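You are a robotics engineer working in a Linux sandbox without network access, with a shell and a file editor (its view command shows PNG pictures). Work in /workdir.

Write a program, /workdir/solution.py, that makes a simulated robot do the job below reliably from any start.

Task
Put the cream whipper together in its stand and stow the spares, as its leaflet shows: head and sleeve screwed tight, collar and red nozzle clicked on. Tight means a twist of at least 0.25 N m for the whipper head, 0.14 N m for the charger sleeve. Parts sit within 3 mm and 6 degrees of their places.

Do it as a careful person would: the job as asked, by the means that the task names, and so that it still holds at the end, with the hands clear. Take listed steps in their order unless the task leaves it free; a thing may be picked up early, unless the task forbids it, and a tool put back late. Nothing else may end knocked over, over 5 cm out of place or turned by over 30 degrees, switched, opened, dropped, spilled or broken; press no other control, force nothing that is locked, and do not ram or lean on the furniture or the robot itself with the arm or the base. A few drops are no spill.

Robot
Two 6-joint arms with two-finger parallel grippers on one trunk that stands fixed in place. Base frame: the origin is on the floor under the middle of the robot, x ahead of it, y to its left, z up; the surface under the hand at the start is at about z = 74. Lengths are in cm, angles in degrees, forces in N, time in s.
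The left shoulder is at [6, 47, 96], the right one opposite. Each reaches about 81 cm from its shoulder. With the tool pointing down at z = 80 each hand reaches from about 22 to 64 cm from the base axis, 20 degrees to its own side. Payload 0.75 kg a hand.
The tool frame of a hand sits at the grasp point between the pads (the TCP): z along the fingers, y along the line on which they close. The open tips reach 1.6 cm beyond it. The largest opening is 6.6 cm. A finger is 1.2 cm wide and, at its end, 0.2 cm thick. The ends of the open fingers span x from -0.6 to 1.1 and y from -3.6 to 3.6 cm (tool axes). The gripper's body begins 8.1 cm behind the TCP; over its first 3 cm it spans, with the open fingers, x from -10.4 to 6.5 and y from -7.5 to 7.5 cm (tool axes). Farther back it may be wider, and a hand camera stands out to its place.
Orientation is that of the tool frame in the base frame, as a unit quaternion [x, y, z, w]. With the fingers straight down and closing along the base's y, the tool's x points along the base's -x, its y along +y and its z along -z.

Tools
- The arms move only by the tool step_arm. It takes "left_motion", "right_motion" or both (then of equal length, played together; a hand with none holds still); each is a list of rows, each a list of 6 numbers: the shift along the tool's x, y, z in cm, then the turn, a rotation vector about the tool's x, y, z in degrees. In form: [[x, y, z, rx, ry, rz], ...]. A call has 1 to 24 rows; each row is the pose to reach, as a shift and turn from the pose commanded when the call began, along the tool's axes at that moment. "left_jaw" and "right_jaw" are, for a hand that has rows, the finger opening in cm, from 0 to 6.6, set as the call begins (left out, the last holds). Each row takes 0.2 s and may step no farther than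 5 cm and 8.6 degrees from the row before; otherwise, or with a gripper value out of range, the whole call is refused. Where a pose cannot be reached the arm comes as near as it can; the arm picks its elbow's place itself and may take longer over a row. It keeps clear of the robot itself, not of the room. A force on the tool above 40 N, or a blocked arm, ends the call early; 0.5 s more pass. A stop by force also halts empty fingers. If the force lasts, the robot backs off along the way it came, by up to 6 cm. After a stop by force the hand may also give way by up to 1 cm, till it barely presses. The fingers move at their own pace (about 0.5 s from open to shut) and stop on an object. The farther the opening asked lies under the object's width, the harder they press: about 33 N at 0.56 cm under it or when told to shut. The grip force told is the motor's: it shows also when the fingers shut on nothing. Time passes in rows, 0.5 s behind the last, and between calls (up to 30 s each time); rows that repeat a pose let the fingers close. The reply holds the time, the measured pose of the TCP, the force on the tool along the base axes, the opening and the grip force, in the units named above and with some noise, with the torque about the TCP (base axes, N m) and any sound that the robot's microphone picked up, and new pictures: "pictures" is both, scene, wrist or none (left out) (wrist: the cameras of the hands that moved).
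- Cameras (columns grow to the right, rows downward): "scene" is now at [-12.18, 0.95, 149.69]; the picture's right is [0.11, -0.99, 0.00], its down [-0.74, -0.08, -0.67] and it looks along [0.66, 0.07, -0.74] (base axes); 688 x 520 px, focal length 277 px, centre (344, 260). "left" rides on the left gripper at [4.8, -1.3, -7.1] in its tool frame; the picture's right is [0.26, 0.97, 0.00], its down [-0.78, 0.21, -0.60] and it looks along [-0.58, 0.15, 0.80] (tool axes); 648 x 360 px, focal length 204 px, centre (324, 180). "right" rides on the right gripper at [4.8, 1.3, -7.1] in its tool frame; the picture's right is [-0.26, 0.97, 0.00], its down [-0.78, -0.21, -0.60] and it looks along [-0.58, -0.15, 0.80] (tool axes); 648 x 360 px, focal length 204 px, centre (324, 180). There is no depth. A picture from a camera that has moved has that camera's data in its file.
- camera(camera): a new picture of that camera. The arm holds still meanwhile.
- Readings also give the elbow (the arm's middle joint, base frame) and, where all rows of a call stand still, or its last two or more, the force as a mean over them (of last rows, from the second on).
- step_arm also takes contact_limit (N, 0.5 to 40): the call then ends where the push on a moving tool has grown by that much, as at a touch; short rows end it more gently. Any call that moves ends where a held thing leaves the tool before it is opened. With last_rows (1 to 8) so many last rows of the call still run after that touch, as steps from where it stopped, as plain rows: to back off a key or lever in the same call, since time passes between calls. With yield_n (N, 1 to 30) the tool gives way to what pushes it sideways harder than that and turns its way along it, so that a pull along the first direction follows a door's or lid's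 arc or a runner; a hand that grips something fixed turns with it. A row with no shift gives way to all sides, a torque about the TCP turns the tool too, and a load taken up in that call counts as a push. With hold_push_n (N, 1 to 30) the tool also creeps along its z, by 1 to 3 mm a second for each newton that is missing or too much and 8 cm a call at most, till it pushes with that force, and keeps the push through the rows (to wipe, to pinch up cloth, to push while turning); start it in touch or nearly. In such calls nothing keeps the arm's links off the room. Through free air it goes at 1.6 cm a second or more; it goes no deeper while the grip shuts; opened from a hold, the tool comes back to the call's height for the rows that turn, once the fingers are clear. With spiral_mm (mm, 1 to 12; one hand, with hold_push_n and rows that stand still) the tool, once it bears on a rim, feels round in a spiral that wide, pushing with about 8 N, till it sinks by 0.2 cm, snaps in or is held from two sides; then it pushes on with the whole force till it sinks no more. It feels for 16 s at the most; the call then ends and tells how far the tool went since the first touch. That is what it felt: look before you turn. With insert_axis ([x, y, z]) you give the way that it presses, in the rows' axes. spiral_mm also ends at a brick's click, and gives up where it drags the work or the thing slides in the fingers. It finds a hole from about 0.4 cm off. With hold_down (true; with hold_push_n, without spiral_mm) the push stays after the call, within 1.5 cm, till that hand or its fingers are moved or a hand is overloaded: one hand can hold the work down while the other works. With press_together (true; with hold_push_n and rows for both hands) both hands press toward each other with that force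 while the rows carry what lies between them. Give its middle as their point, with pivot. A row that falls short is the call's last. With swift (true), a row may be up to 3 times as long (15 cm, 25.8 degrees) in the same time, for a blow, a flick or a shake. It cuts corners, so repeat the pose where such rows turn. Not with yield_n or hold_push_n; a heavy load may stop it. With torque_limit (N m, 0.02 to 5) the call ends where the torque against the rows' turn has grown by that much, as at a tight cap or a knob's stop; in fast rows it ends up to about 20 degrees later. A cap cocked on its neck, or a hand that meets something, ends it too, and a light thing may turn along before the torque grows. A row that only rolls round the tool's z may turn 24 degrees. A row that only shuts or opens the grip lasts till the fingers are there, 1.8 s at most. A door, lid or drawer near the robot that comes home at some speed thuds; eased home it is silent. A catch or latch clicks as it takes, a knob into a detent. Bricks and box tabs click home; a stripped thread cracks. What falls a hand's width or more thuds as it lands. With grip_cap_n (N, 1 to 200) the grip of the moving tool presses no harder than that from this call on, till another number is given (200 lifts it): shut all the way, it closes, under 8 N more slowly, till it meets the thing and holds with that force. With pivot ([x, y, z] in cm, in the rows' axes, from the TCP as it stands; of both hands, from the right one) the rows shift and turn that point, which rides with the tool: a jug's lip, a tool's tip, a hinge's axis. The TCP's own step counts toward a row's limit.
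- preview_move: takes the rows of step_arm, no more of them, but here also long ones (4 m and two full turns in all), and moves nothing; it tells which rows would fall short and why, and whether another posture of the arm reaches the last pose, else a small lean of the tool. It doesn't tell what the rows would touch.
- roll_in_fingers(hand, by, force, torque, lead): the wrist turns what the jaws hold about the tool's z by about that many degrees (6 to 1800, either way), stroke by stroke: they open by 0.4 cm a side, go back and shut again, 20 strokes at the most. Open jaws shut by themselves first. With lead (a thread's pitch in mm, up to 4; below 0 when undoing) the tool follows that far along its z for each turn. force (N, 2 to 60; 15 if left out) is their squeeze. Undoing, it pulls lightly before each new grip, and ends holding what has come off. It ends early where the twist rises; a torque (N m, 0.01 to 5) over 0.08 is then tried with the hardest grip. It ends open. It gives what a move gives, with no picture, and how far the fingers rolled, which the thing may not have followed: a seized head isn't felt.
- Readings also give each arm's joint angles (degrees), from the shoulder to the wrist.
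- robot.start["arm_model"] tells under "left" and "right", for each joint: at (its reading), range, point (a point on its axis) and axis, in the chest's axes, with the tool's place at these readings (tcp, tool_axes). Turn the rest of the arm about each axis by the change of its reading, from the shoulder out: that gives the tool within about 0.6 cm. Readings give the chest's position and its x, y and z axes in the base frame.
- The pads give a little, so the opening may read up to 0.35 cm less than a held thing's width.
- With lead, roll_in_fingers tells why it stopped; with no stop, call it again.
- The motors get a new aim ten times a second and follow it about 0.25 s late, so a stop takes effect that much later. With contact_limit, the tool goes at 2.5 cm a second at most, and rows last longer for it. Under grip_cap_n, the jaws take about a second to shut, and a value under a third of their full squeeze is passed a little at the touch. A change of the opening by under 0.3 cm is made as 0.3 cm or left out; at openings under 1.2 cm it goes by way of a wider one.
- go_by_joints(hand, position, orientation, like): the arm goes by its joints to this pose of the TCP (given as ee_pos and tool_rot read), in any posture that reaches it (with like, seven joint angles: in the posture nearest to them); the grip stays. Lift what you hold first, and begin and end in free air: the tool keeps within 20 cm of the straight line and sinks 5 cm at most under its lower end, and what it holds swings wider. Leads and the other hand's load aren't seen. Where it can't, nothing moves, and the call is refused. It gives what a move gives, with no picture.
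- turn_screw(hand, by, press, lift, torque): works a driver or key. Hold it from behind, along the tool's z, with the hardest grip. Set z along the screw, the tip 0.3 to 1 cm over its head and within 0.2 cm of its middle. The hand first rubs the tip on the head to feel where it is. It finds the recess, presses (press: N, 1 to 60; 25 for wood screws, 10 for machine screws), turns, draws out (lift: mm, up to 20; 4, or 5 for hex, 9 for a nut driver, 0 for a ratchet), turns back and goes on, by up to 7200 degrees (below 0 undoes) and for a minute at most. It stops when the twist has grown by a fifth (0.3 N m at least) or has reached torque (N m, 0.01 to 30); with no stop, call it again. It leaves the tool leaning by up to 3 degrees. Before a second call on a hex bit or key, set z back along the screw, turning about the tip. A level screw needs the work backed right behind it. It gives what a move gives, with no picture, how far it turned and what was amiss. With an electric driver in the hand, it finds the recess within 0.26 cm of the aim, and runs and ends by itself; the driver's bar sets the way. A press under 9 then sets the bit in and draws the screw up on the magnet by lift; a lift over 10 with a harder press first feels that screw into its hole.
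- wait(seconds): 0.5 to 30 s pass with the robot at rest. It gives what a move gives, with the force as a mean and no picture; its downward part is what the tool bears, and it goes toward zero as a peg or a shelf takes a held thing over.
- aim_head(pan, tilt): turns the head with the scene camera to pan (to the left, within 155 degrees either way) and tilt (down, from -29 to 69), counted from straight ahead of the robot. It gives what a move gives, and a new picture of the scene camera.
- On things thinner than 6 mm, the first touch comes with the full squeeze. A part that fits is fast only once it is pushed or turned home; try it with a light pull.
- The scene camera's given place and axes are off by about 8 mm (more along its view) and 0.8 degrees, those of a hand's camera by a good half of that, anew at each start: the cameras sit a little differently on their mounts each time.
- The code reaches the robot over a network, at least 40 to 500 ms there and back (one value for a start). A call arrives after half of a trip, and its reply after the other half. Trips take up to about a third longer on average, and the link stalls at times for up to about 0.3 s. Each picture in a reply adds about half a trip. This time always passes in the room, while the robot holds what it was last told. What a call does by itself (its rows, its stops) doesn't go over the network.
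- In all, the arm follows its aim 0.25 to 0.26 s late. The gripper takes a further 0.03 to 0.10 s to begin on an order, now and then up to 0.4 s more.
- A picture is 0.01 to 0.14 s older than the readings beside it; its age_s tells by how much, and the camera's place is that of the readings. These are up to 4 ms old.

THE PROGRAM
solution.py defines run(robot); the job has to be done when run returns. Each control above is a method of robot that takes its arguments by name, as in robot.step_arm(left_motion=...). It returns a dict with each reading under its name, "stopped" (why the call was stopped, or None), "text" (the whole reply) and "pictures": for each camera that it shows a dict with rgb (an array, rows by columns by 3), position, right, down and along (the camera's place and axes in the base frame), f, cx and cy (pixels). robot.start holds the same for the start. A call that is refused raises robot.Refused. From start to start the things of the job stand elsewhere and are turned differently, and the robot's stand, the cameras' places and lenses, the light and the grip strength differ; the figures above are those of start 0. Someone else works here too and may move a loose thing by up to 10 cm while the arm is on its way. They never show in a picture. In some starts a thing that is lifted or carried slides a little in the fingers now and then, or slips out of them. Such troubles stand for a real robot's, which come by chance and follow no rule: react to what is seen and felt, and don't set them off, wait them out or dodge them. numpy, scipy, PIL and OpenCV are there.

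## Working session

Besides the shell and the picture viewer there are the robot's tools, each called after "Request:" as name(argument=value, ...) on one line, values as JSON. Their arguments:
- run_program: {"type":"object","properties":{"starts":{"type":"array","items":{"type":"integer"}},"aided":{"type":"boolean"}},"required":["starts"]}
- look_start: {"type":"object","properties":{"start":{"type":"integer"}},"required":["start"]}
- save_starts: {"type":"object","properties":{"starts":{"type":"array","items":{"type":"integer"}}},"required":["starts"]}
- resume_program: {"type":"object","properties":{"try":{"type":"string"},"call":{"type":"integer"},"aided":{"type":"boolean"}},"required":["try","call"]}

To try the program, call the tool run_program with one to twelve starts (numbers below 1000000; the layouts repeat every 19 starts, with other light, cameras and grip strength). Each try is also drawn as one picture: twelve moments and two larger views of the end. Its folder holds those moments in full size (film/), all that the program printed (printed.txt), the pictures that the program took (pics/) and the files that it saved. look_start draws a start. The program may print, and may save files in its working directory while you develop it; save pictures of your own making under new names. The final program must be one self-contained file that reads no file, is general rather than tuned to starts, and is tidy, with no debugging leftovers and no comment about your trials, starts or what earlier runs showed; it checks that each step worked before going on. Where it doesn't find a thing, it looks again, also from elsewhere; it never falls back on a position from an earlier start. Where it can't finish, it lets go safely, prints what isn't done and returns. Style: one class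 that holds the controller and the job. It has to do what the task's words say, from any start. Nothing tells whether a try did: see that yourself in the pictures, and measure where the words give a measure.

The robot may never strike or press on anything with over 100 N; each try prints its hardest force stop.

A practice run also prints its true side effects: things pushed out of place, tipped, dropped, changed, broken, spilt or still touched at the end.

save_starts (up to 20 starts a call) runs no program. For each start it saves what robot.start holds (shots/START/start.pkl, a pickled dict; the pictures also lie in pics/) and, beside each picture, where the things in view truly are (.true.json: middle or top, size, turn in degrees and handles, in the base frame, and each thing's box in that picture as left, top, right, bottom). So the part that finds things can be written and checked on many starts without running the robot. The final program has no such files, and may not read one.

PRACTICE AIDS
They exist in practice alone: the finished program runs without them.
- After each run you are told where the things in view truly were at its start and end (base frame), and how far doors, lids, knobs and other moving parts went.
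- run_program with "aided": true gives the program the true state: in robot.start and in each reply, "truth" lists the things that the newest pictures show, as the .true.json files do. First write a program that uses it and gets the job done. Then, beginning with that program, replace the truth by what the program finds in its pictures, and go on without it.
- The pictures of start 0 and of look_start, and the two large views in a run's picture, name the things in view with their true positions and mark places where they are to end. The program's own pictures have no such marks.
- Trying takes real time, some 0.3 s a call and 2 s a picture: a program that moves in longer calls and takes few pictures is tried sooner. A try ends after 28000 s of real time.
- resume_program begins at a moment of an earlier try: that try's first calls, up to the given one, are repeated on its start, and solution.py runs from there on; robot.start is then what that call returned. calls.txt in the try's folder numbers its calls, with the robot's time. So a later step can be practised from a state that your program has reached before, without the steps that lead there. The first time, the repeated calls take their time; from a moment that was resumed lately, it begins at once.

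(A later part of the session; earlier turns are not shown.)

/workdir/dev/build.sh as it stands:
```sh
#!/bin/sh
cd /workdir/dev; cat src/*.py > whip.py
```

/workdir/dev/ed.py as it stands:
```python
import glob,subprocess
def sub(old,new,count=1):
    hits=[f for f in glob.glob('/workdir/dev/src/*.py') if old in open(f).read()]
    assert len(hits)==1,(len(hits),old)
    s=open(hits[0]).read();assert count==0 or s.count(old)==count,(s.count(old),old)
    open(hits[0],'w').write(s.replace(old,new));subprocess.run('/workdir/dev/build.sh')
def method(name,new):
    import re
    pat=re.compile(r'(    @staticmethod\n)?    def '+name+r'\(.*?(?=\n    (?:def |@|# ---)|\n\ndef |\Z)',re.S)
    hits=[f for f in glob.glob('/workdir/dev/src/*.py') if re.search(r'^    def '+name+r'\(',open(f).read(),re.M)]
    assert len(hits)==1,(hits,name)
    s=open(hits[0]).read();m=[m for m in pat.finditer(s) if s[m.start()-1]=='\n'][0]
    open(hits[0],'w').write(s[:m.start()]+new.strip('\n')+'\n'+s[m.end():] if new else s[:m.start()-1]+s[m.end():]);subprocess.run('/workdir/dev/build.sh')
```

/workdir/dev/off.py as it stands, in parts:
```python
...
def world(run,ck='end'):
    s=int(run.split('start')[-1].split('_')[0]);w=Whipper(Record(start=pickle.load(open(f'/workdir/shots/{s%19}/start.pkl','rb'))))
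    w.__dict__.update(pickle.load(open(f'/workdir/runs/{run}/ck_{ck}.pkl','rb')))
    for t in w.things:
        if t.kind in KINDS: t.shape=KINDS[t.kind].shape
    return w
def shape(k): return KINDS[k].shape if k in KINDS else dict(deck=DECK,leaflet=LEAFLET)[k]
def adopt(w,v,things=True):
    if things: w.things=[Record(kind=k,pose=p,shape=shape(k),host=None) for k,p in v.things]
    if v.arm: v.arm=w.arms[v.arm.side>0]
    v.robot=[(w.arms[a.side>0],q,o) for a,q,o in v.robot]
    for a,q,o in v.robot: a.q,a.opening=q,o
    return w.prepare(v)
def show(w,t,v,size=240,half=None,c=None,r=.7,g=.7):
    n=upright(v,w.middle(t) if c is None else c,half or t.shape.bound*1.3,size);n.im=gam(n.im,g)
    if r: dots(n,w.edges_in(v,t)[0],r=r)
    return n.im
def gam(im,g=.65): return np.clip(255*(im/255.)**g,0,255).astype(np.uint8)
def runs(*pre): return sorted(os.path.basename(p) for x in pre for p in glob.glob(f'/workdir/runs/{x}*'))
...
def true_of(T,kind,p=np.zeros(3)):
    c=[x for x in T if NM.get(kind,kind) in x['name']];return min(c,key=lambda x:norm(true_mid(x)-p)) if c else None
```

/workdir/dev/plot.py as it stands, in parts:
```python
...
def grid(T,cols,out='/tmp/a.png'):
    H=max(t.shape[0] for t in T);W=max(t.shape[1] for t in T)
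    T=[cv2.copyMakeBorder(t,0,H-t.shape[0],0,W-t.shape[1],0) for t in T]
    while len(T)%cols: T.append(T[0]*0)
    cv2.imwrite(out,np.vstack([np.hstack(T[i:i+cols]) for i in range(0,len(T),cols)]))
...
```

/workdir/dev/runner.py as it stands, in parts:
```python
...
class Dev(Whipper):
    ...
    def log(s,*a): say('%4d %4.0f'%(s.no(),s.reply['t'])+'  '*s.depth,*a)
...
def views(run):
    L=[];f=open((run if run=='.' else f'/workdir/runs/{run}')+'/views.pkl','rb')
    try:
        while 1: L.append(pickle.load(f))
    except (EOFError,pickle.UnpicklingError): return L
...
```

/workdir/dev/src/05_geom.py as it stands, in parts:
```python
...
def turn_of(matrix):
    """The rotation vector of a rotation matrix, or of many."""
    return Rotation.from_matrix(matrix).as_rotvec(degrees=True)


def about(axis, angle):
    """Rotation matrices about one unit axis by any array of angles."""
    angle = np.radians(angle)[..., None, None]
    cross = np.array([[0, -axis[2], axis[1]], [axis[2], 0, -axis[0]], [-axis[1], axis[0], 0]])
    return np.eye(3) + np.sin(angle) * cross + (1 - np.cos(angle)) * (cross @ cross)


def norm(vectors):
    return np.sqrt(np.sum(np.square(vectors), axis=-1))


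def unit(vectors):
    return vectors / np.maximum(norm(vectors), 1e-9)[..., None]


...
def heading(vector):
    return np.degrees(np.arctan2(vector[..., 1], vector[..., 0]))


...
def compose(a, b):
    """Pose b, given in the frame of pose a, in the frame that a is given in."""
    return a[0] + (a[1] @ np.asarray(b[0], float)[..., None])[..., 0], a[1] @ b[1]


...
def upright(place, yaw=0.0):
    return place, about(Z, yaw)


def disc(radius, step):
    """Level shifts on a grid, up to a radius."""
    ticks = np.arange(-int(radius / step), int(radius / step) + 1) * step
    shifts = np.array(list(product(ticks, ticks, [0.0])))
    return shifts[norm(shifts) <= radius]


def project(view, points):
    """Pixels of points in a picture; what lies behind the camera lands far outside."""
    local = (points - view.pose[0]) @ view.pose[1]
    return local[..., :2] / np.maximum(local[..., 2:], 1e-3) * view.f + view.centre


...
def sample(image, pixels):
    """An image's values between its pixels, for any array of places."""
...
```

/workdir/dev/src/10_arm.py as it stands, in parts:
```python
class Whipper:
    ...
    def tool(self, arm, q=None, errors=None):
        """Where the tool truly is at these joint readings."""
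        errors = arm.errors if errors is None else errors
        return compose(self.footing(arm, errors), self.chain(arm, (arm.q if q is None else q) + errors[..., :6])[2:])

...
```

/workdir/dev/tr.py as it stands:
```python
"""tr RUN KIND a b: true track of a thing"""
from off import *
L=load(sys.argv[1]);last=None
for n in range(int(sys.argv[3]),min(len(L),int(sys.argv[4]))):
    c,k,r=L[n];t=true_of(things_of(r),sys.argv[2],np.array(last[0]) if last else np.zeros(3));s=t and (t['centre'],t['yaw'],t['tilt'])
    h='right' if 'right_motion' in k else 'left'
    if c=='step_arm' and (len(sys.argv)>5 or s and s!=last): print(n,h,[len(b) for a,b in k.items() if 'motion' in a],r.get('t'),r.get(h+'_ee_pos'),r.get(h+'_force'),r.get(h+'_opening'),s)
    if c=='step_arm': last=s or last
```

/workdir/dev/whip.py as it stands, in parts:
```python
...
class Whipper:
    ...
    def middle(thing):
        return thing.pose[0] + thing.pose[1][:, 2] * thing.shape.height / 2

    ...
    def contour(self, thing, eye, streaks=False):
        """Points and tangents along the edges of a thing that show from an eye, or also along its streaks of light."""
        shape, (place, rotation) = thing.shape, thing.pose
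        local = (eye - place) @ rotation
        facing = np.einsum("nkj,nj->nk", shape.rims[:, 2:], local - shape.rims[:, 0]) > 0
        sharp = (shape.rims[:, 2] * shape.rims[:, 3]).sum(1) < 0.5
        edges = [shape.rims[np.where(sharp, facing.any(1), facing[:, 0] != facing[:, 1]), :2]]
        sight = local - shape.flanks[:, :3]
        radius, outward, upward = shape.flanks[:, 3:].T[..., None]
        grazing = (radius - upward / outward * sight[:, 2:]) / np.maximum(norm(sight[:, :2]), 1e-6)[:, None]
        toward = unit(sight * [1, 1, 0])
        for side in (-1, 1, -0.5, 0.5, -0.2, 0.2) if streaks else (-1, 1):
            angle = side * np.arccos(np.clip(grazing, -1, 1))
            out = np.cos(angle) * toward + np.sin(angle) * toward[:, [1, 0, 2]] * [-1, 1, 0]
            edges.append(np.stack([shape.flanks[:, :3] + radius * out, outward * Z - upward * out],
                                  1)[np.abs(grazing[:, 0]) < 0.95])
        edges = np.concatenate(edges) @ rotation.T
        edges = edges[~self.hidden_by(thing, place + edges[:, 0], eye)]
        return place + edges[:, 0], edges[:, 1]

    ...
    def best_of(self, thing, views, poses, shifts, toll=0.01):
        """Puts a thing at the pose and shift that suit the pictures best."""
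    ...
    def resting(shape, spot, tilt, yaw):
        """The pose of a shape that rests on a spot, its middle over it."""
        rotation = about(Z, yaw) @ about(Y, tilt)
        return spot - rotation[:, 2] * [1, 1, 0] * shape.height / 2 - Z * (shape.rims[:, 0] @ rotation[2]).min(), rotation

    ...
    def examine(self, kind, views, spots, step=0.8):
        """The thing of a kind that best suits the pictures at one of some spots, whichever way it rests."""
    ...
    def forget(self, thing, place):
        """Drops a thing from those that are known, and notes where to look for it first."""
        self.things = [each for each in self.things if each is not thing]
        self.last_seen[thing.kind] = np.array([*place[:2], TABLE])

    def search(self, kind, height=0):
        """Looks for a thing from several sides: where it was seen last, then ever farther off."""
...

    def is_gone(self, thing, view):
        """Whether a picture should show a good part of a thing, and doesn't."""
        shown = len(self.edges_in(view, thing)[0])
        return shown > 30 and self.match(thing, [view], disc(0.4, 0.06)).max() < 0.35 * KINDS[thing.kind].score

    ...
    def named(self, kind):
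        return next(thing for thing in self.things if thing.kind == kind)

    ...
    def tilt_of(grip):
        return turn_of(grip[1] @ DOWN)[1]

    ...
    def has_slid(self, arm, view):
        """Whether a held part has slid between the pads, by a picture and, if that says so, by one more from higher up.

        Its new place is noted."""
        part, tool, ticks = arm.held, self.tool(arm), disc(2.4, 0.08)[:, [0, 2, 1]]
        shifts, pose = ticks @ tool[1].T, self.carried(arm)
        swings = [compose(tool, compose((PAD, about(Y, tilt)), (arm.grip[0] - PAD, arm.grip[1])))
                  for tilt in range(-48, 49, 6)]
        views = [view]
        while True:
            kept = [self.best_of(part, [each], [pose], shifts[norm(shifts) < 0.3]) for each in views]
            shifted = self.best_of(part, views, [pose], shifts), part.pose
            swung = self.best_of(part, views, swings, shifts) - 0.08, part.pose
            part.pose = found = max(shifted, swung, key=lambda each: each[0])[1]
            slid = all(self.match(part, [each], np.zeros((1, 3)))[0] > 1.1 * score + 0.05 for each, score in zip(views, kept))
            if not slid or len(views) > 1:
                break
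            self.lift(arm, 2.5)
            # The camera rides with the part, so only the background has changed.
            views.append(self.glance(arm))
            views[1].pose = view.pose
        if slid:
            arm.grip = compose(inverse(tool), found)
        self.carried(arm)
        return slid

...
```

```bash
cd /workdir; n=$(grep "insert.* pin" runs/040_start70/dbg.txt | head -1 | awk '{print $1}'); dev/lg 040_start70 $n $((n+125)) | cut -c1-170
```

```text
 374 941 insert right pin .
 377 950 = held pin [50.15 7.87 91.81] yaw 170 tilt 0 t-b [-0.65 0.83 -0.01] yaw 116 tilt 1
 377 950 slid? pin [0.35, 0.35, 0.36] False
 377 950 = refit True moved [0.01 -0.00 0.01] head [51.71 8.70 88.28] yaw 40 tilt 0 t-b [-0.50 0.80 -0.08] yaw 41 tilt 0
 382 960 lower right . 170.00 0.15 3 -> [-0.02 0.04 0.45] F [-1.3, -0.2, 7.2] jaw 1.06
 383 962 lower right . 170.00 0 4 -> [0.01 0.03 0.45] F [4.1, 4.4, 9.9] jaw 1.06
 385 965 !! heard: thud
 386 967 is_home pin pin
 391 980 home 0.45 of 0.40 [-0.07 -0.21 -0.30]
 391 980 is_home pin pin -> True
 392 980 = PEEK pin [50.37 7.58 89.05] yaw 0 tilt 0 t-b [-9.07 -11.78 -14.45] yaw 55 tilt 91
 392 980 = PEEK head [51.71 8.70 88.28] yaw 40 tilt 0 t-b [-0.52 0.89 -0.08] yaw 40 tilt 0
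 398 999 = inspected collar [40.21 34.01 75.08] yaw -149 tilt 90 t-b [-1.01 0.49 -0.08] yaw -128 tilt 90
 398 999 plan collar collar -> cost 2.3 left tilt 60 spin 0 stop None
 398 999 inspect_seat left collar
 402 1010 = refit True moved [0.07 0.20 0.04] head [51.78 8.90 88.24] yaw 39 tilt 0 t-b [-0.58 0.69 -0.04] yaw 40 tilt 0
 402 1010 pick cost 2.3 left tilt 60 spin 0 stop None
 407 1025 = refit True moved [-0.02 -0.03 0.02] collar [40.18 33.98 75.10] yaw -149 tilt 90 t-b [-0.98 0.52 -0.10] yaw -128 tilt 90
 412 1036 shut left collar . 2.10 -> None F [1.5, -0.7, 0.3] jaw 1.97
 413 1039 insert left collar .
 416 1046 = held collar [50.35 7.88 93.27] yaw -0 tilt 0 t-b [-0.65 0.72 -0.07] yaw -180 tilt 1
 418 1050 = held collar [50.23 8.05 95.48] yaw 0 tilt 1 t-b [-0.63 0.75 -0.08] yaw -179 tilt 1
 418 1050 slid? collar [0.23, 0.29, 0.45] (array([0.04, 0.00, 0.28]), array([0.00, 12.00, 0.00]))
 418 1050 has_slid left rec -> True
 420 1053 = held collar [50.57 7.59 94.10] yaw -10 tilt 1 t-b [-1.17 0.81 -0.00] yaw 170 tilt 13
 420 1053 slid? collar [0.32, 0.33, 0.33] False
 420 1053 = refit True moved [0.01 -0.01 0.01] head [51.79 8.89 88.25] yaw 39 tilt 0 t-b [-0.60 0.69 -0.05] yaw 40 tilt 0
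 422 1059 lower left . 350.00 0.88 3 -> [-0.08 -0.05 0.60] F [-0.5, 0.2, 5.4] jaw 1.97
 423 1061 lower left . 350.00 0.10 3 -> [0.04 -0.12 0.59] F [-4.5, 5.3, 10.8] jaw 1.97
 427 1068 lower left . 350.00 0.10 3 -> [0.04 -0.18 0.60] F [0.3, 0.8, 7.5] jaw 1.97
 428 1068 = held collar [50.48 7.66 90.25] yaw -10 tilt 1 t-b [-1.18 0.84 0.05] yaw 171 tilt 12
 428 1068 slid? collar [0.14, 0.32, 0.32] False
 431 1075 lower left . 350.00 0.10 3 -> [0.05 -0.12 0.60] F [-4.8, 5.1, 9.5] jaw 1.97
 434 1081 lower left . 350.00 0.10 3 -> [0.09 -0.14 0.67] F [-2.8, 3.3, 7.6] jaw 1.97
 438 1088 lower left . 350.00 0.10 3 -> [0.05 -0.21 0.68] F [0.1, -1.1, 7.0] jaw 1.97
 440 1092 lower left . 350.00 0.10 3 -> [0.06 -0.29 0.67] F [-1.3, 1.0, 7.7] jaw 1.97
 441 1092 = held collar [50.44 7.55 90.32] yaw -10 tilt 1 t-b [-1.14 0.85 -0.02] yaw 170 tilt 13
 443 1096 = held collar [50.36 7.56 92.78] yaw -11 tilt 1 t-b [-1.16 0.84 0.02] yaw 170 tilt 14
 443 1096 slid? collar [0.32, 0.26, 0.32] False
 447 1104 lower left . 350.00 0.10 3 -> [0.05 -0.18 0.67] F [-4.5, 4.3, 7.4] jaw 1.97
 450 1110 lower left . 350.00 0.10 3 -> [0.11 -0.19 0.90] F [-4.3, 5.3, 10.3] jaw 1.97
 452 1114 lower left . 350.00 0.10 3 -> [0.18 -0.34 0.92] F [-5.2, 5.4, 9.6] jaw 1.97
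 455 1120 lower left . 350.00 0.10 3 -> [0.12 -0.42 0.89] F [0.3, -0.6, 10.8] jaw 1.97
 456 1120 = held collar [50.49 7.42 90.54] yaw -11 tilt 1 t-b [-1.09 0.88 -0.24] yaw 171 tilt 14
 456 1120 slid? collar [0.1, 0.31, 0.31] False
 459 1127 lower left . 350.00 0.10 3 -> [0.11 -0.24 0.89] F [-4.6, 5.3, 9.9] jaw 1.97
 462 1133 lower left . 350.00 0.10 3 -> [0.11 -0.25 0.88] F [-4.1, 5.3, 9.7] jaw 1.97
 465 1139 lower left . 350.00 0.10 3 -> [0.06 -0.32 0.92] F [-1.9, 0.1, 8.3] jaw 1.97
 468 1144 lower left . 350.00 0.10 3 -> [0.02 -0.24 0.88] F [-3.4, 3.3, 8.9] jaw 1.97
 469 1144 = held collar [50.42 7.58 90.52] yaw -9 tilt 0 t-b [-1.12 0.82 -0.22] yaw 172 tilt 13
 471 1148 = held collar [50.40 7.55 92.97] yaw -10 tilt 1 t-b [-1.10 0.85 -0.17] yaw 171 tilt 14
 471 1148 slid? collar [0.3, 0.23, 0.33] False
 473 1153 lower left . 350.00 0.10 3 -> [0.09 -0.23 0.90] F [-3.4, 4.0, 9.0] jaw 1.97
 477 1161 lower left . 350.00 0.10 3 -> [0.08 -0.17 0.89] F [-5.0, 5.6, 9.9] jaw 1.97
 477 1161 TROUBLE the collar doesn't go into its place
 477 1161 recover
 478 1163 set_down left .
 480 1169 = held collar [33.90 6.07 78.33] yaw 60 tilt 90 t-b [-0.60 0.23 0.47] yaw -120 tilt 77
 482 1173 = held collar [33.96 6.15 80.71] yaw 60 tilt 90 t-b [-0.66 0.25 0.49] yaw -122 tilt 77
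 482 1173 slid? collar [0.25, 0.36, 0.41] (array([0.48, 0.00, -0.40]), array([-0.00, 0.00, -0.00]))
 482 1173 has_slid left rec -> True
 484 1176 = held collar [34.02 6.23 78.20] yaw 60 tilt 90 t-b [-0.32 0.47 -0.20] yaw -119 tilt 74
 484 1176 slid? collar [0.33, 0.33, 0.41] False
 486 1181 lower left . 0.00 -0.05 1.50 -> [-0.09 0.16 0.43] F [-6.3, 9.9, 12.7] jaw 1.97
 494 1198 = inspected collar [34.22 6.30 75.08] yaw 59 tilt 90 t-b [-0.52 0.40 -0.08] yaw -30 tilt 90
 494 1198 plan collar collar -> cost 2.2 left tilt 60 spin 0 stop None
 494 1198 inspect_seat left collar
 498 1208 = refit True moved [-0.06 -0.11 0.03] head [51.74 8.78 88.23] yaw 42 tilt 0 t-b [-0.60 0.74 -0.03] yaw 43 tilt 0
 498 1208 pick cost 2.2 left tilt 60 spin 0 stop None
```

```bash
cd /workdir && ./py dev/tr.py 040_start70 pin 377 387 all; ./py dev/tr.py 040_start70 head 377 387; dev/lg 040_start70 345 374 | cut -c1-170; for r in runs/03[6-9]* runs/040*; do echo $r $(awk '/insert .* pin/{f=1} /is_home pin/{f=0} f&&/lower/{sub(/.*->/,"");sub(/jaw.*/,"");print}' $r/dbg.txt | tail -2 | tr -s ' ') $(grep "plan pin" $r/dbg.txt | tail -1 | sed 's/.*->//; s/stop.*//'); done
```

```text
378 right [7] 952.8 [49.95, 7.57, 92.61] [7.3, 6.9, 1.4] 1.06 ([49.9, 8.4, 90.7], 115.0, 2)
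379 right [4] 954.5 [49.79, 7.56, 92.35] [-0.6, -0.1, -0.1] 1.06 ([49.7, 8.4, 90.4], 115.0, 2)
380 right [4] 956.2 [49.94, 7.74, 92.86] [2.3, 3.3, 1.3] 1.06 ([49.9, 8.5, 90.9], 115.0, 2)
381 right [5] 958.0 [49.84, 7.55, 91.64] [8.2, 9.4, 1.2] 1.06 ([49.7, 8.4, 89.7], 115.0, 1)
382 right [4] 960.2 [49.86, 7.61, 91.45] [-1.3, -0.2, 7.2] 1.06 ([49.7, 8.4, 89.5], 115.0, 1)
383 right [4] 961.9 [49.87, 7.63, 91.45] [4.1, 4.4, 9.9] 1.06 ([49.8, 8.4, 89.6], 115.0, 1)
384 right [2] 963.2 [49.89, 7.61, 91.49] [4.7, 5.3, 1.8] 1.06 ([49.8, 8.4, 89.6], 115.0, 1)
385 right [3] 964.9 [49.85, 7.6, 91.42] [7.1, 8.3, 1.1] 2.04 ([41.1, -4.4, 74.6], 54.0, 91)
386 right [8] 967.4 [49.65, 7.47, 93.48] [-5.7, -7.3, -3.5] 2.04 ([41.3, -4.2, 74.6], 55.0, 91)
378 right [7] 952.8 [49.95, 7.57, 92.61] [7.3, 6.9, 1.4] 1.06 ([50.6, 10.2, 88.2], 41.0, 0)
381 right [5] 958.0 [49.84, 7.55, 91.64] [8.2, 9.4, 1.2] 1.06 ([50.5, 10.2, 88.2], 41.0, 0)
382 right [4] 960.2 [49.86, 7.61, 91.45] [-1.3, -0.2, 7.2] 1.06 ([50.5, 10.2, 88.2], 40.0, 0)
383 right [4] 961.9 [49.87, 7.63, 91.45] [4.1, 4.4, 9.9] 1.06 ([50.6, 10.2, 88.2], 40.0, 0)
385 right [3] 964.9 [49.85, 7.6, 91.42] [7.1, 8.3, 1.1] 2.04 ([50.6, 10.3, 88.2], 40.0, 0)
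 350 872 home 0.64 of 0.55 [-0.02 0.04 -0.10]
 350 872 = moved [0.40 -0.87 0.34] yaw was 38 head [51.77 8.71 88.35] yaw 39 tilt 0 t-b [-0.56 0.79 -0.15] yaw 41 tilt 0
 350 872 is_home head head -> True
 351 872 = PEEK head [51.77 8.71 88.35] yaw 39 tilt 0 t-b [-0.56 0.79 -0.15] yaw 41 tilt 0
 351 872 = PEEK flask [51.77 8.71 81.30] yaw 0 tilt 0 t-b [-0.67 0.89 -0.20] yaw -63 tilt 0
 358 897 = inspected pin [49.12 -30.99 74.80] yaw 0 tilt 0 t-b [0.08 0.79 0.00] yaw -54 tilt 0
 358 897 plan pin pin -> cost 6.3 right tilt 40 spin 240 stop None
 358 897 inspect_seat right pin
 362 911 = refit True moved [-0.06 -0.01 0.07] head [51.70 8.70 88.27] yaw 40 tilt 0 t-b [-0.49 0.80 -0.07] yaw 41 tilt 0
 362 911 pick cost 6.3 right tilt 40 spin 240 stop None
 367 926 = refit True moved [0.01 -0.02 -0.06] pin [49.13 -31.01 74.73] yaw 0 tilt 0 t-b [0.07 0.81 0.07] yaw -54 tilt 0
 373 939 shut right pin . 1.20 -> None F [1.5, 0.7, 0.0] jaw 1.06
 374 941 insert right pin .
runs/036_start45 [ 0.03 -0.01 0.21] F [1.8, 1.9, 3.3] [ 0.01 0.02 0.16] F [-9.2, -10.9, 6.0] cost 4.9 right tilt 30 spin 0
runs/036_start46 [-0.01 0.00 0.16] F [-2.2, 2.9, 3.4] [ 0.01 -0.00 0.15] F [-3.5, 3.8, 5.2] cost 4.5 left tilt 30 spin 320
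runs/036_start47
runs/036_start48 [-0.06 0.03 -0.02] F [-4.2, 3.5, 3.2] [-0.03 -0.02 -0.02] F [-2.7, 1.8, 2.3] cost 5.6 left tilt 10 spin 350
runs/036_start50 [ 0.05 -0.04 0.25] F [-5.4, 6.7, 8.2] [ 0.03 -0.05 0.25] F [-2.8, 2.9, 10.7] cost 3.6 left tilt 90 spin 0
runs/036_start52 [-0.01 -0.08 0.44] F [-6.8, -9.9, 4.1] [-0.00 0.00 0.44] F [-2.2, -3.8, 6.9] cost 6.1 right tilt 50 spin 310
runs/037_start55
runs/037_start56 [ 0.07 -0.00 0.27] F [-0.6, 1.6, 6.4] [ 0.01 0.00 0.25] F [-3.7, 3.5, 10.7] cost 3.7 left tilt 80 spin 0
runs/037_start62 [-0.03 -0.07 0.14] F [-0.2, 0.5, 5.2] [ 0.06 -0.01 0.13] F [-5.1, 2.5, 5.7] cost 2.8 left tilt 30 spin 280
runs/037_start63 [-0.05 -0.07 0.04] F [1.2, -0.1, 3.8] [-0.04 0.04 0.03] F [-1.2, 2.1, 1.0] cost 2.6 left tilt 10 spin 240
runs/037_start66 [-0.03 0.01 0.15] F [0.4, 0.6, 6.6] [-0.01 0.01 0.15] F [0.2, 2.2, 4.0] cost 5.0 left tilt 80 spin 0
runs/037_start69 [ 0.00 -0.05 0.18] F [0.5, 0.8, 6.5] [ 0.01 -0.02 0.17] F [-1.6, 2.2, 8.1] cost 3.5 left tilt 90 spin 0
runs/038_start51
runs/038_start53 [ 0.02 -0.04 0.37] F [1.8, -2.2, 6.5] [ 0.01 -0.01 0.36] F [-5.2, 4.2, 7.8] cost 3.0 left tilt 30 spin 270
runs/038_start67
runs/038_start74 [ 0.03 0.04 0.36] F [-0.3, -1.9, 8.0] [ 0.03 -0.01 0.35] F [-5.3, 5.0, 9.4] cost 4.2 left tilt 40 spin 340
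runs/038_start82 [-0.08 0.03 0.20] F [-3.5, -6.1, 7.0] [-0.01 0.06 0.18] F [0.0, 0.7, 6.5] cost 3.7 right tilt 90 spin 0
runs/038_start85 [ 0.06 0.05 0.29] F [-5.3, -2.8, 7.4] [ 0.05 0.05 0.29] F [-4.9, -4.7, 10.8] cost 3.7 right tilt 80 spin 0
runs/039_start57 [ 0.05 0.04 -0.01] F [2.8, -1.6, 4.5] [-0.01 -0.02 -0.02] F [-1.1, 1.6, 2.2] cost 2.7 left tilt 10 spin 250
runs/039_start58 [ 0.06 0.00 0.26] F [-5.4, 6.6, 4.6] [ 0.02 -0.02 0.25] F [-4.4, 6.1, 5.9] cost 3.6 left tilt 20 spin 300
runs/039_start59
runs/039_start60 [-0.05 -0.03 0.09] F [-0.8, -1.8, 6.4] [ 0.02 0.04 0.08] F [-1.8, -2.0, 6.7] cost 4.6 right tilt 90 spin 0
runs/039_start61
runs/039_start86 [-0.03 -0.02 -0.00] F [-3.9, 3.1, 3.6] [ 0.01 -0.00 0.01] F [2.6, -1.8, 2.3] cost 5.7 left tilt 10 spin 350
runs/040_start61 [-0.03 -0.06 0.13] F [1.0, 1.2, 5.1] [ 0.01 -0.01 0.13] F [-1.6, -1.1, 6.5] cost 4.4 right tilt 30 spin 310
runs/040_start68 [-0.04 -0.02 0.07] F [-4.0, 3.7, 3.7] [ 0.03 -0.00 0.07] F [-3.5, 2.5, 5.2] cost 3.0 left tilt 30 spin 300
runs/040_start70 [-0.02 0.04 0.45] F [-1.3, -0.2, 7.2] [ 0.01 0.03 0.45] F [4.1, 4.4, 9.9] cost 6.3 right tilt 40 spin 240
runs/040_start73 [-0.03 0.01 0.17] F [6.7, -6.5, 7.2] [-0.00 0.01 0.15] F [-3.6, 4.1, 7.5] cost 3.2 left tilt 20 spin 230
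runs/040_start78 [ 0.05 0.01 0.29] F [0.8, 0.3, 5.2] [ 0.03 0.02 0.28] F [2.1, 2.5, 7.7] cost 4.1 right tilt 40 spin 150
runs/040_start80 [ 0.02 0.01 0.29] F [-1.8, 0.2, 4.8] [ 0.03 0.03 0.27] F [2.4, 3.4, 10.2] cost 4.3 right tilt 30 spin 310
```

```bash
cd /workdir && grep -E "nozzle" runs/040_start78/dbg.txt | head -4 | tr -s ' ' | cut -c1-170; n=$(grep "DROP" runs/040_start78/dbg.txt | head -1 | awk '{print $1}'); dev/lg 040_start78 $((n-30)) $((n+400)) | cut -c1-170 | head -40; echo; n=$(grep "DROP" runs/040_start68/dbg.txt | head -1 | awk '{print $1}'); dev/lg 040_start68 $n 2000 | cut -c1-170 | head -20
```

```text
 69 137 = 0.59 red nozzle [ 25.99 24.00 74.74] yaw -109 tilt 105 true-belief [-0.25 0.03 0.01] yaw -109 tilt 105
 69 137 = 0.62 blue nozzle [ 46.04 -17.14 75.27] yaw -0 tilt 0 true-belief [-0.54 -0.16 0.01] yaw -20 tilt 0
 69 137 = 0.28 white nozzle [ 44.74 -33.75 75.35] yaw 0 tilt 0 true-belief [-0.64 -0.15 -0.06] yaw 94 tilt 0
 403 921 = inspected red nozzle [ 26.05 24.05 74.77] yaw -108 tilt 105 true-belief [-0.31 -0.02 -0.02] yaw -109 tilt 105
 594 1359 tighten left sleeve sleeve . 3.10 . -> True
 595 1362 is_home sleeve sleeve
 601 1374 home 0.70 of 0.55 [0.00 -0.14 0.00]
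 601 1374 is_home sleeve sleeve -> True
 602 1374 = PEEK sleeve [49.29 9.56 92.32] yaw 0 tilt 0 t-b [-0.49 -0.26 0.08] yaw -159 tilt 0
 602 1374 = PEEK head [48.00 8.84 88.12] yaw 29 tilt 0 t-b [-0.42 -0.19 0.08] yaw 24 tilt 0
 612 1400 = inspected white nozzle [44.81 -33.75 75.32] yaw 0 tilt 0 t-b [-0.71 -0.15 -0.04] yaw 94 tilt 0
 612 1400 plan white nozzle white nozzle -> cost 3.0 right tilt -20 spin 100 stop None
 612 1400 inspect_seat right white nozzle
 616 1411 = refit True moved [-0.04 0.00 -0.07] stand [48.01 2.36 76.23] yaw -90 tilt 0 t-b [-0.41 -0.26 0.07] yaw -91 tilt 0
 616 1411 pick cost 3.0 right tilt -20 spin 100 stop None
 620 1422 = refit True moved [0.00 0.02 0.03] white nozzle [44.82 -33.73 75.35] yaw 0 tilt 0 t-b [-0.72 -0.17 -0.06] yaw 94 tilt 0
 622 1426 shut right white nozzle . 1.68 -> None F [-1.0, -1.5, -0.2] jaw 1.55
 623 1429 insert right white nozzle .
 624 1434 DEV DROP white nozzle [47.57 -17.84 94.00]
 625 1435 !! heard: thud
 628 1439 = PEEK white nozzle [46.97 -17.74 95.13] yaw 171 tilt 28 t-b [15.30 -9.31 -20.38] yaw -18 tilt 105
 628 1439 TROUBLE dev drop
 628 1439 recover
 628 1439 search white nozzle
 631 1443 is_gone blue nozzle rec -> True
 634 1450 is_gone blue nozzle rec -> True
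 636 1455 is_gone blue nozzle rec -> True
 639 1462 is_gone blue nozzle rec -> True
 641 1465 is_gone blue nozzle rec -> True
 643 1470 = inspected white nozzle [37.92 -9.55 75.28] yaw -0 tilt 0 t-b [24.35 -17.51 -0.52] yaw -18 tilt 105
 647 1476 is_gone blue nozzle rec -> True
 647 1476 = inspected white nozzle [37.91 -9.54 75.28] yaw -0 tilt 0 t-b [24.36 -17.52 -0.52] yaw -18 tilt 105
 647 1476 plan white nozzle white nozzle -> cost 2.5 right tilt 20 spin 170 stop None
 647 1476 inspect_seat right white nozzle
 649 1480 is_gone blue nozzle rec -> True
 651 1485 is_gone blue nozzle rec -> True
 651 1485 = refit True moved [0.03 -0.01 -0.04] stand [48.04 2.36 76.26] yaw -90 tilt 0 t-b [-0.44 -0.26 0.04] yaw -91 tilt 0
 659 1507 search blue nozzle
 822 1905 = inspected white nozzle [37.89 -9.49 75.25] yaw 0 tilt 0 t-b [24.38 -17.57 -0.50] yaw -18 tilt 105
 822 1905 plan white nozzle white nozzle -> cost 2.5 right tilt 20 spin 170 stop None
 822 1905 inspect_seat right white nozzle
 826 1914 = refit True moved [-0.02 0.06 -0.10] stand [48.02 2.42 76.20] yaw -90 tilt 0 t-b [-0.42 -0.32 0.10] yaw -91 tilt 0
 826 1914 pick cost 2.5 right tilt 20 spin 170 stop None
 829 1920 = refit True moved [-0.01 0.00 -0.03] white nozzle [37.88 -9.48 75.22] yaw 0 tilt 0 t-b [24.39 -17.57 -0.47] yaw -18 tilt 105

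 446 999 DEV DROP collar [49.07 42.64 95.34]
 447 1001 !! heard: thud
 450 1005 = PEEK collar [49.63 41.37 95.53] yaw -66 tilt 82 t-b [-7.03 11.13 -20.63] yaw 76 tilt 93
 450 1005 TROUBLE dev drop
 450 1005 recover
 450 1005 search collar
 560 1279 = inspected collar [38.44 -0.52 74.91] yaw 28 tilt 90 t-b [4.16 53.02 -0.01] yaw 76 tilt 93
 568 1297 TROUBLE the collar isn't where it was
 568 1297 recover
 568 1297 search collar
 759 1780 search collar
 931 2204 recover
```

```bash
cd /workdir && cat > /tmp/t.py <<'E'
from off import *
T=[]
w=world('040_start68');A=views('040_start68')
c=np.array([42.6,52.5,74.9])
for v in [v for v in A if v.no>450 and v.arm][:4]:
    adopt(w,v);T.append(gam(upright(v,c,9,240).im))
w=world('040_start70');A=views('040_start70')
for v in [v for v in A if 386<v.no<=391 and v.arm]:
    adopt(w,v);T.append(show(w,w.named('pin'),v,half=3,r=0))
for v in [v for v in A if 392<v.no<=420 and v.arm and 'inspect_seat' not in v.why]:
    adopt(w,v);t=w.named('collar')
    if v.held: t.pose=v.held[0][2]
    T.append(show(w,t,v,half=2.6,r=0))
grid([t[...,::-1] for t in T],4)
E
./py /tmp/t.py
```

```text
(no output)
```

View /tmp/a.png

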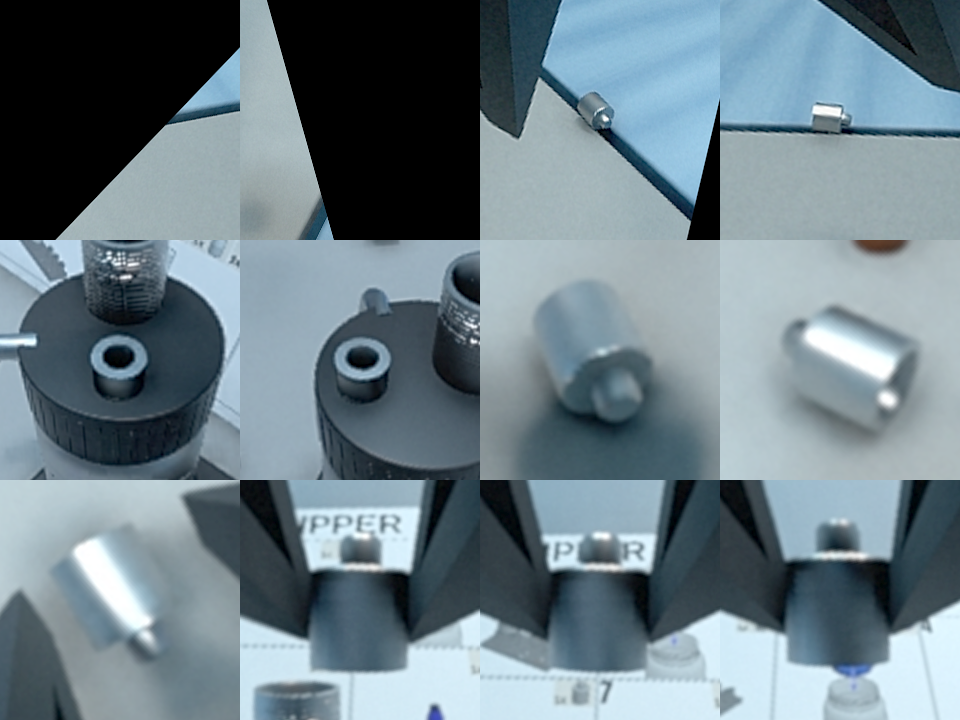

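```bash
cd /workdir && dev/lg 040_start70 498 545 | cut -c1-150| head -24; grep -h "inspected collar" runs/03[6-9]*/dbg.txt runs/040*/dbg.txt | sed 's/.*\] yaw \([-0-9]*\) tilt.*\] yaw \([-0-9]*\) tilt.*/\1:\2/' | tr '\n' ' '; cat > /tmp/t.py <<'E'
from off import *
T=[]
w=world('040_start70');A=views('040_start70')
for a,b in ((392,398),(486,494)):
    V=[adopt(w,v) for v in A if a<v.no<=b and v.arm];t=w.named('collar');m=w.middle(t);w.forget(t,m)
    spots=m+disc(1.2,.1);spots[:,2]=TABLE
    f=w.examine('collar',V,spots,.3);print(len(V),f.score,heading(f.pose[1][:,2]),true_of(V[-1].truth,'collar'))
    T+=[show(w,f,v,half=2.2,r=1) for v in V[:2]]
    sc=[w.best_of(t,V,[w.resting(COLLAR,spots.mean(0),90,y)],spots-spots.mean(0),0) for y in range(-180,180,10)];print(np.int32(100*np.array(sc)))
    w.best_of(t,V,[w.resting(COLLAR,spots.mean(0),90,true_of(V[-1].truth,'collar')['yaw'])],spots-spots.mean(0),0)
    T+=[show(w,t,v,half=2.2,r=1) for v in V[:2]]
grid([t[...,::-1] for t in T],4)
E
./py /tmp/t.py
```

```text
 498 1208 = refit True moved [-0.06 -0.11 0.03] head [51.74 8.78 88.23] yaw 42 tilt 0 t-b [-0.60 0.74 -0.03] yaw 43 tilt 0
 498 1208 pick cost 2.2 left tilt 60 spin 0 stop None
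 501 1216 = refit True moved [-0.00 0.00 -0.00] collar [34.22 6.30 75.08] yaw 59 tilt 90 t-b [-0.52 0.40 -0.08] yaw -30 tilt 90
 505 1225 shut left collar . 2.10 -> None F [-0.6, 0.0, -1.1] jaw 1.97
 506 1228 insert left collar .
 508 1233 = held collar [50.50 7.54 93.56] yaw 10 tilt 0 t-b [-0.60 0.76 -0.06] yaw -161 tilt 0
 508 1233 slid? collar [0.25, 0.25, 0.35] False
 508 1233 = refit True moved [0.00 -0.01 -0.00] head [51.74 8.77 88.23] yaw 42 tilt 0 t-b [-0.61 0.75 -0.03] yaw 43 tilt 0
 512 1242 lower left . 10.00 0.88 3 -> [-0.05 -0.01 0.46] F [0.6, 0.3, 3.7] jaw 1.97
 513 1243 lower left . 10.00 0.10 3 -> [0.08 -0.07 0.16] F [-1.0, 3.2, 6.8] jaw 1.97
 514 1245 lower left . 10.00 0 8 0.15 -> [0.08 -0.08 0.16] F [-3.8, 6.0, 9.1] jaw 1.97
 515 1246 !! heard: snap
 515 1246 lower left . 10.00 0 12 0.15 -> [0.08 -0.03 0.09] F [-4.1, 4.6, 16.2] jaw 1.97
 518 1252 is_home collar collar
 524 1265 home 0.43 of 0.35 [-0.07 0.00 0.10]
 524 1265 is_home collar collar -> True
 525 1265 = PEEK collar [50.44 7.60 89.63] yaw 0 tilt 0 t-b [-0.54 0.70 -0.03] yaw -161 tilt 0
 525 1265 = PEEK head [51.74 8.77 88.23] yaw 42 tilt 0 t-b [-0.51 0.75 -0.03] yaw 43 tilt 0
 530 1278 = inspected red nozzle [40.88 9.09 74.79] yaw -95 tilt 105 t-b [-0.49 0.63 -0.03] yaw -94 tilt 105
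 530 1278 plan red nozzle red nozzle -> cost 4.3 left tilt 90 spin 10 stop None
 530 1278 inspect_seat left red nozzle
 535 1290 = refit True moved [0.05 -0.03 0.06] head [51.79 8.74 88.26] yaw 43 tilt 0 t-b [-0.56 0.78 -0.06] yaw 43 tilt 0
 535 1290 pick cost 4.3 left tilt 90 spin 10 stop None
 539 1304 = refit True moved [0.01 0.01 -0.05] red nozzle [40.89 9.10 74.74] yaw -95 tilt 105 t-b [-0.50 0.62 0.01] yaw -94 tilt 105
147:167 -53:-33 -179:-158 -114:-93 122:144 -22:-3 49:70 -103:-83 -4:15 -113:-93 -148:-128 132:152 24:44 23:44 -90:180 -104:-83 -4:15 -169:-149 6:26 175:-165 124:144 -167:-146 -178:-158 -55:-140 -54:-140 -108:-88 28:76 -149:-128 -149:-128 59:-30 176:-164 128:-143 128:-143 175:-165 -166:-146 -166:-146 2 0.3611803125452112 -149.16523893708086 {'name': 'valve collar', 'centre': [39.2, 34.5, 75.0], 'size': [2.1, 2.1, 2.8], 'yaw': -128.0, 'tilt': 90, 'foot_top_z': [74.0, 76.1]}
[ 14  21  26  33  26  20  15  11   9   8   6   7   2   1   1   2   5  11  15  20  24  25  20  16  11  11  10  10   7   6   5   3   4   5   7  14]
2 0.3630845608918563 58.700943895433376 {'name': 'valve collar', 'centre': [33.7, 6.7, 75.0], 'size': [2.1, 2.1, 2.8], 'yaw': -30.0, 'tilt': 90, 'foot_top_z': [73.8, 76.2]}
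[  6  11  12  15  20  28  30  17  15  11   9   8   6   4   6   5   4   7   8   9  12  14  21  29  34  27  19  15   8   8   5   4   2   4   4   3]
```

View /tmp/a.png

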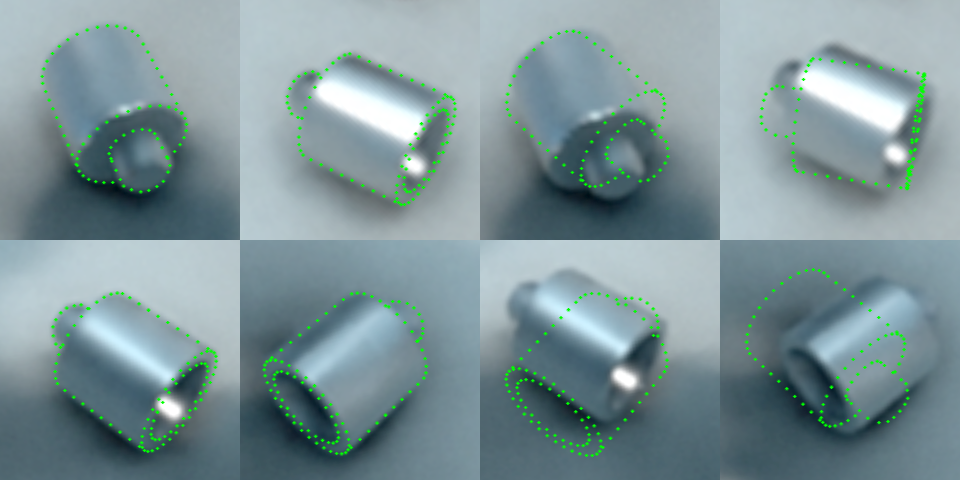

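```bash
cd /workdir && cat > dev/held.py <<'E'
"""margins of the slide test on all stored pictures of held parts"""
from off import *
import collections
D=collections.defaultdict(list);kinds=sys.argv[1].split(',')
for run in runs(*sys.argv[2:]):
    w=world(run)
    for v in views(run):
        if not v.held or v.held[0][0] not in kinds and kinds!=['all']: continue
        adopt(w,v);kind,grip,pose=v.held[0];arm=v.arm
        part=min((t for t in w.things if t.kind==kind),key=lambda t:norm(t.pose[0]-pose[0]))
        if kind=='charger' and norm(part.pose[0]-pose[0])>3: part=Record(kind=kind,shape=CHARGER,host=None)
        part.pose=pose;tool=w.tool(arm);shifts=disc(2.4,.08)[:,[0,2,1]]@tool[1].T
        swings=[compose(tool,compose((PAD,about(Y,t)),(grip[0]-PAD,grip[1]))) for t in range(-48,49,6)]
        k=w.best_of(part,[v],[pose],shifts[norm(shifts)<.3]);s=w.best_of(part,[v],[pose],shifts);g=w.best_of(part,[v],swings,shifts)
        b=s if s>g-.08 else g
        D[kind].append((round(b-1.1*k-.05,2),run[:3]+'_'+run[9:],v.no,round(w.tilt_of(grip)),round(k,2)))
for k,v in D.items(): print(k,len(v),'kept med %.2f min %.2f'%(np.median([x[4] for x in v]),min(x[4] for x in v)),*['%.2f:%s/%d t%d k%.2f'%x for x in sorted(v)[::-1][:7]],sep=' | ')
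E
./py dev/held.py collar,pin 036 037 038 039 040; cat > /tmp/e.py <<'E'
from ed import *
sub('''        facing = np.einsum("nkj,nj->nk", shape.rims[:, 2:], local - shape.rims[:, 0]) > 0
''','''        facing = np.einsum("nkj,nj->nk", shape.rims[:, 2:], unit(local - shape.rims[:, 0]))
''')
sub('np.where(sharp, facing.any(1), facing[:, 0] != facing[:, 1])','np.where(sharp, facing.max(1) > 0.15, facing.prod(1) < 0)')
E
./py /tmp/e.py; ./py dev/held.py collar,pin 036 037 038 039 040
```

```text
pin | 42 | kept med 0.35 min 0.14 | 0.18:039_86/335 t9 k0.14 | 0.07:039_57/390 t7 k0.24 | 0.04:039_57/388 t7 k0.34 | 0.04:037_56/315 t14 k0.23 | 0.04:036_48/303 t9 k0.39 | 0.03:039_86/337 t9 k0.21 | 0.03:036_50/528 t95 k0.27
collar | 41 | kept med 0.30 min 0.10 | 0.15:040_70/456 t72 k0.10 | 0.12:040_70/428 t72 k0.14 | 0.11:040_70/418 t60 k0.23 | 0.08:039_58/410 t60 k0.23 | 0.07:040_70/469 t72 k0.14 | 0.07:040_70/441 t72 k0.15 | 0.06:040_70/416 t60 k0.29
pin | 42 | kept med 0.36 min 0.14 | 0.16:039_86/335 t9 k0.14 | 0.03:039_86/337 t9 k0.21 | 0.03:036_48/303 t9 k0.39 | 0.02:039_57/390 t7 k0.26 | 0.02:036_50/528 t95 k0.27 | 0.00:038_82/378 t-130 k0.33 | 0.00:037_66/322 t139 k0.31
collar | 41 | kept med 0.29 min 0.09 | 0.08:040_70/508 t60 k0.16 | 0.08:040_70/441 t72 k0.09 | 0.07:040_70/456 t72 k0.11 | -0.03:040_70/428 t72 k0.16 | -0.05:040_80/441 t70 k0.20 | -0.05:040_70/418 t60 k0.23 | -0.06:040_70/469 t72 k0.18
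```

```bash
cd /workdir && cat > /tmp/t.py <<'E'
from off import *
T=[]
for run,no in (('040_start70',508),('040_start70',418),('039_start86',335),('039_start86',337)):
    w=world(run);v=next(v for v in views(run) if v.no==no and v.held)
    adopt(w,v);kind,grip,pose=v.held[0];arm=v.arm;part=w.named(kind)
    part.pose=pose;tool=w.tool(arm);shifts=disc(2.4,.08)[:,[0,2,1]]@tool[1].T;c=w.middle(part)
    swings=[compose(tool,compose((PAD,about(Y,t)),(grip[0]-PAD,grip[1]))) for t in range(-48,49,6)]
    T.append(show(w,part,v,half=2.2,c=c,r=1));g=w.best_of(part,[v],swings,shifts);T.append(show(w,part,v,half=2.2,c=c,r=1));print(g,(w.middle(part)-c)@tool[1],turn_of(tool[1].T@part.pose[1]@grip[1].T))
grid([t[...,::-1] for t in T],4)
E
./py /tmp/t.py
```

```text
0.3008505640676069 [-0.23 -0.00  0.38] [-0.00 -6.00  0.00]
0.3043007464264922 [-0.08 -0.00  0.54] [  0.00  12.00   0.00]
0.3592482170705207 [-0.10 -0.00 -0.21] [  0.00 -36.00   0.00]
0.3128091609883097 [-0.58  0.00 -0.45] [ -0.00 -36.00   0.00]
```

View /tmp/a.png

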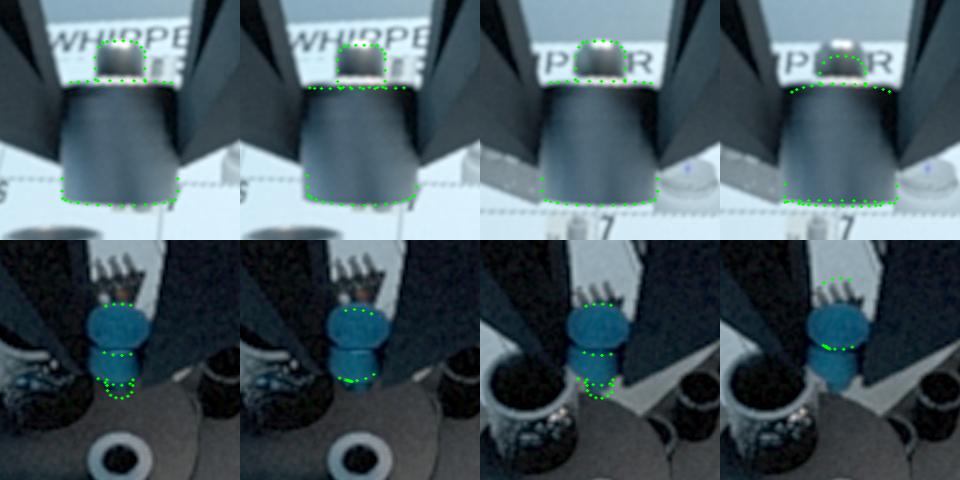

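```bash
cd /workdir && cat > /tmp/e.py <<'E'
from ed import *
sub('swings, shifts) - 0.08','swings, shifts) - 0.14')
sub('''    def is_gone(self, thing, view):''','''    def hue_of(self, part, views):
        """How much redder and bluer than their pictures a part shows, around its axis."""
        piece, hues = part.shape.pieces[0], []
        spots = disc(0.6 * piece.r.max(), 0.1) + piece.z[piece.r == piece.r.max()].max() * Z
        for view in views:
            tints = np.log(view.rgb + np.float32(8)) @ TINT_AXES
            hues.append(sample(tints, project(view, compose(part.pose, upright(spots))[0])) - np.median(tints, (0, 1)))
        return np.median(np.vstack(hues), 0)[1:]

    def is_gone(self, thing, view):''')
E
./py /tmp/e.py; cat > dev/hue.py <<'E'
from off import *
import collections,re
D=collections.defaultdict(list)
for run in runs(*sys.argv[1:]):
    w=world(run);A=[v for v in views(run) if v.arm]
    for l in open(f'/workdir/runs/{run}/dbg.txt'):
        m=re.search(r'= inspected (pin|\w+ nozzle|collar) ',l);h=re.search(r'is_home (pin|\w+ nozzle|collar) .*->',l)
        if not(m or h): continue
        no=int(l.split()[0]);i=max(i for i,v in enumerate(A) if v.no<=no);kind=(m or h)[1]
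        if i+1>=len(A): continue
        P=[p for k,p in A[i+1].things if k==kind]
        if P: D[kind,'home' if h else 'loose'].append((w.hue_of(Record(shape=shape(kind),pose=P[0],kind=kind),A[i-1:i+1]),run[:3]+'_'+run[9:]+'/%d'%no))
for k,v in sorted(D.items()):
    H=np.array([x[0] for x in v]);m=np.median(H,0);o=np.argsort(-norm(H-m))[:3]
    print(k,len(v),KINDS[k[0]].tint[1:],m,*[(str(H[i]),v[i][1]) for i in o])
E
./py dev/hue.py 036 037 038 039 040
```

```text
('blue nozzle', 'home') 21 [-0.40  0.50] [-0.62  0.69] ('[-0.55  0.55]', '037_62/644') ('[-0.69  0.79]', '036_46/741') ('[-0.50  0.66]', '040_61/821')
('blue nozzle', 'loose') 23 [-0.40  0.50] [-0.57  0.65] ('[-0.71  0.82]', '036_52/594') ('[-0.69  0.75]', '039_86/748') ('[-0.68  0.70]', '039_57/721')
('collar', 'home') 23 [ 0.00  0.00] [ 0.01 -0.03] ('[-0.02  0.05]', '036_48/356') ('[-0.01  0.05]', '038_53/427') ('[ 0.01 -0.10]', '036_50/606')
('collar', 'loose') 36 [ 0.00  0.00] [-0.00 -0.02] ('[-0.07  0.09]', '040_70/398') ('[ 0.04 -0.14]', '036_45/391') ('[ 0.02 -0.13]', '036_52/326')
('pin', 'home') 24 [ 0.25 -0.80] [ 0.21 -1.30] ('[-0.01 -0.03]', '040_70/391') ('[ 0.20 -0.88]', '037_62/325') ('[ 0.26 -1.65]', '036_48/316')
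('pin', 'loose') 45 [ 0.25 -0.80] [ 0.22 -1.23] ('[ 0.06 -0.29]', '036_50/155') ('[ 0.16 -0.70]', '039_60/370') ('[ 0.15 -0.72]', '037_56/357')
('red nozzle', 'home') 23 [ 1.05 -0.20] [ 1.45 -0.28] ('[ 1.22 -0.08]', '037_62/395') ('[ 1.70 -0.20]', '036_52/393') ('[ 1.22 -0.29]', '040_70/561')
('red nozzle', 'loose') 30 [ 1.05 -0.20] [ 1.41 -0.19] ('[ 1.75 -0.06]', '036_52/362') ('[ 1.12 -0.19]', '038_53/432') ('[ 1.69 -0.18]', '036_45/429')
('white nozzle', 'home') 22 [ 0.00  0.00] [ 0.02 -0.09] ('[-0.50  0.74]', '040_78/848') ('[-0.03  0.03]', '039_60/674') ('[-0.02  0.01]', '036_50/872')
('white nozzle', 'loose') 41 [ 0.00  0.00] [-0.01 -0.00] ('[-0.65  0.73]', '040_78/822') ('[-0.63  0.74]', '040_78/643') ('[-0.62  0.73]', '040_78/647')
```

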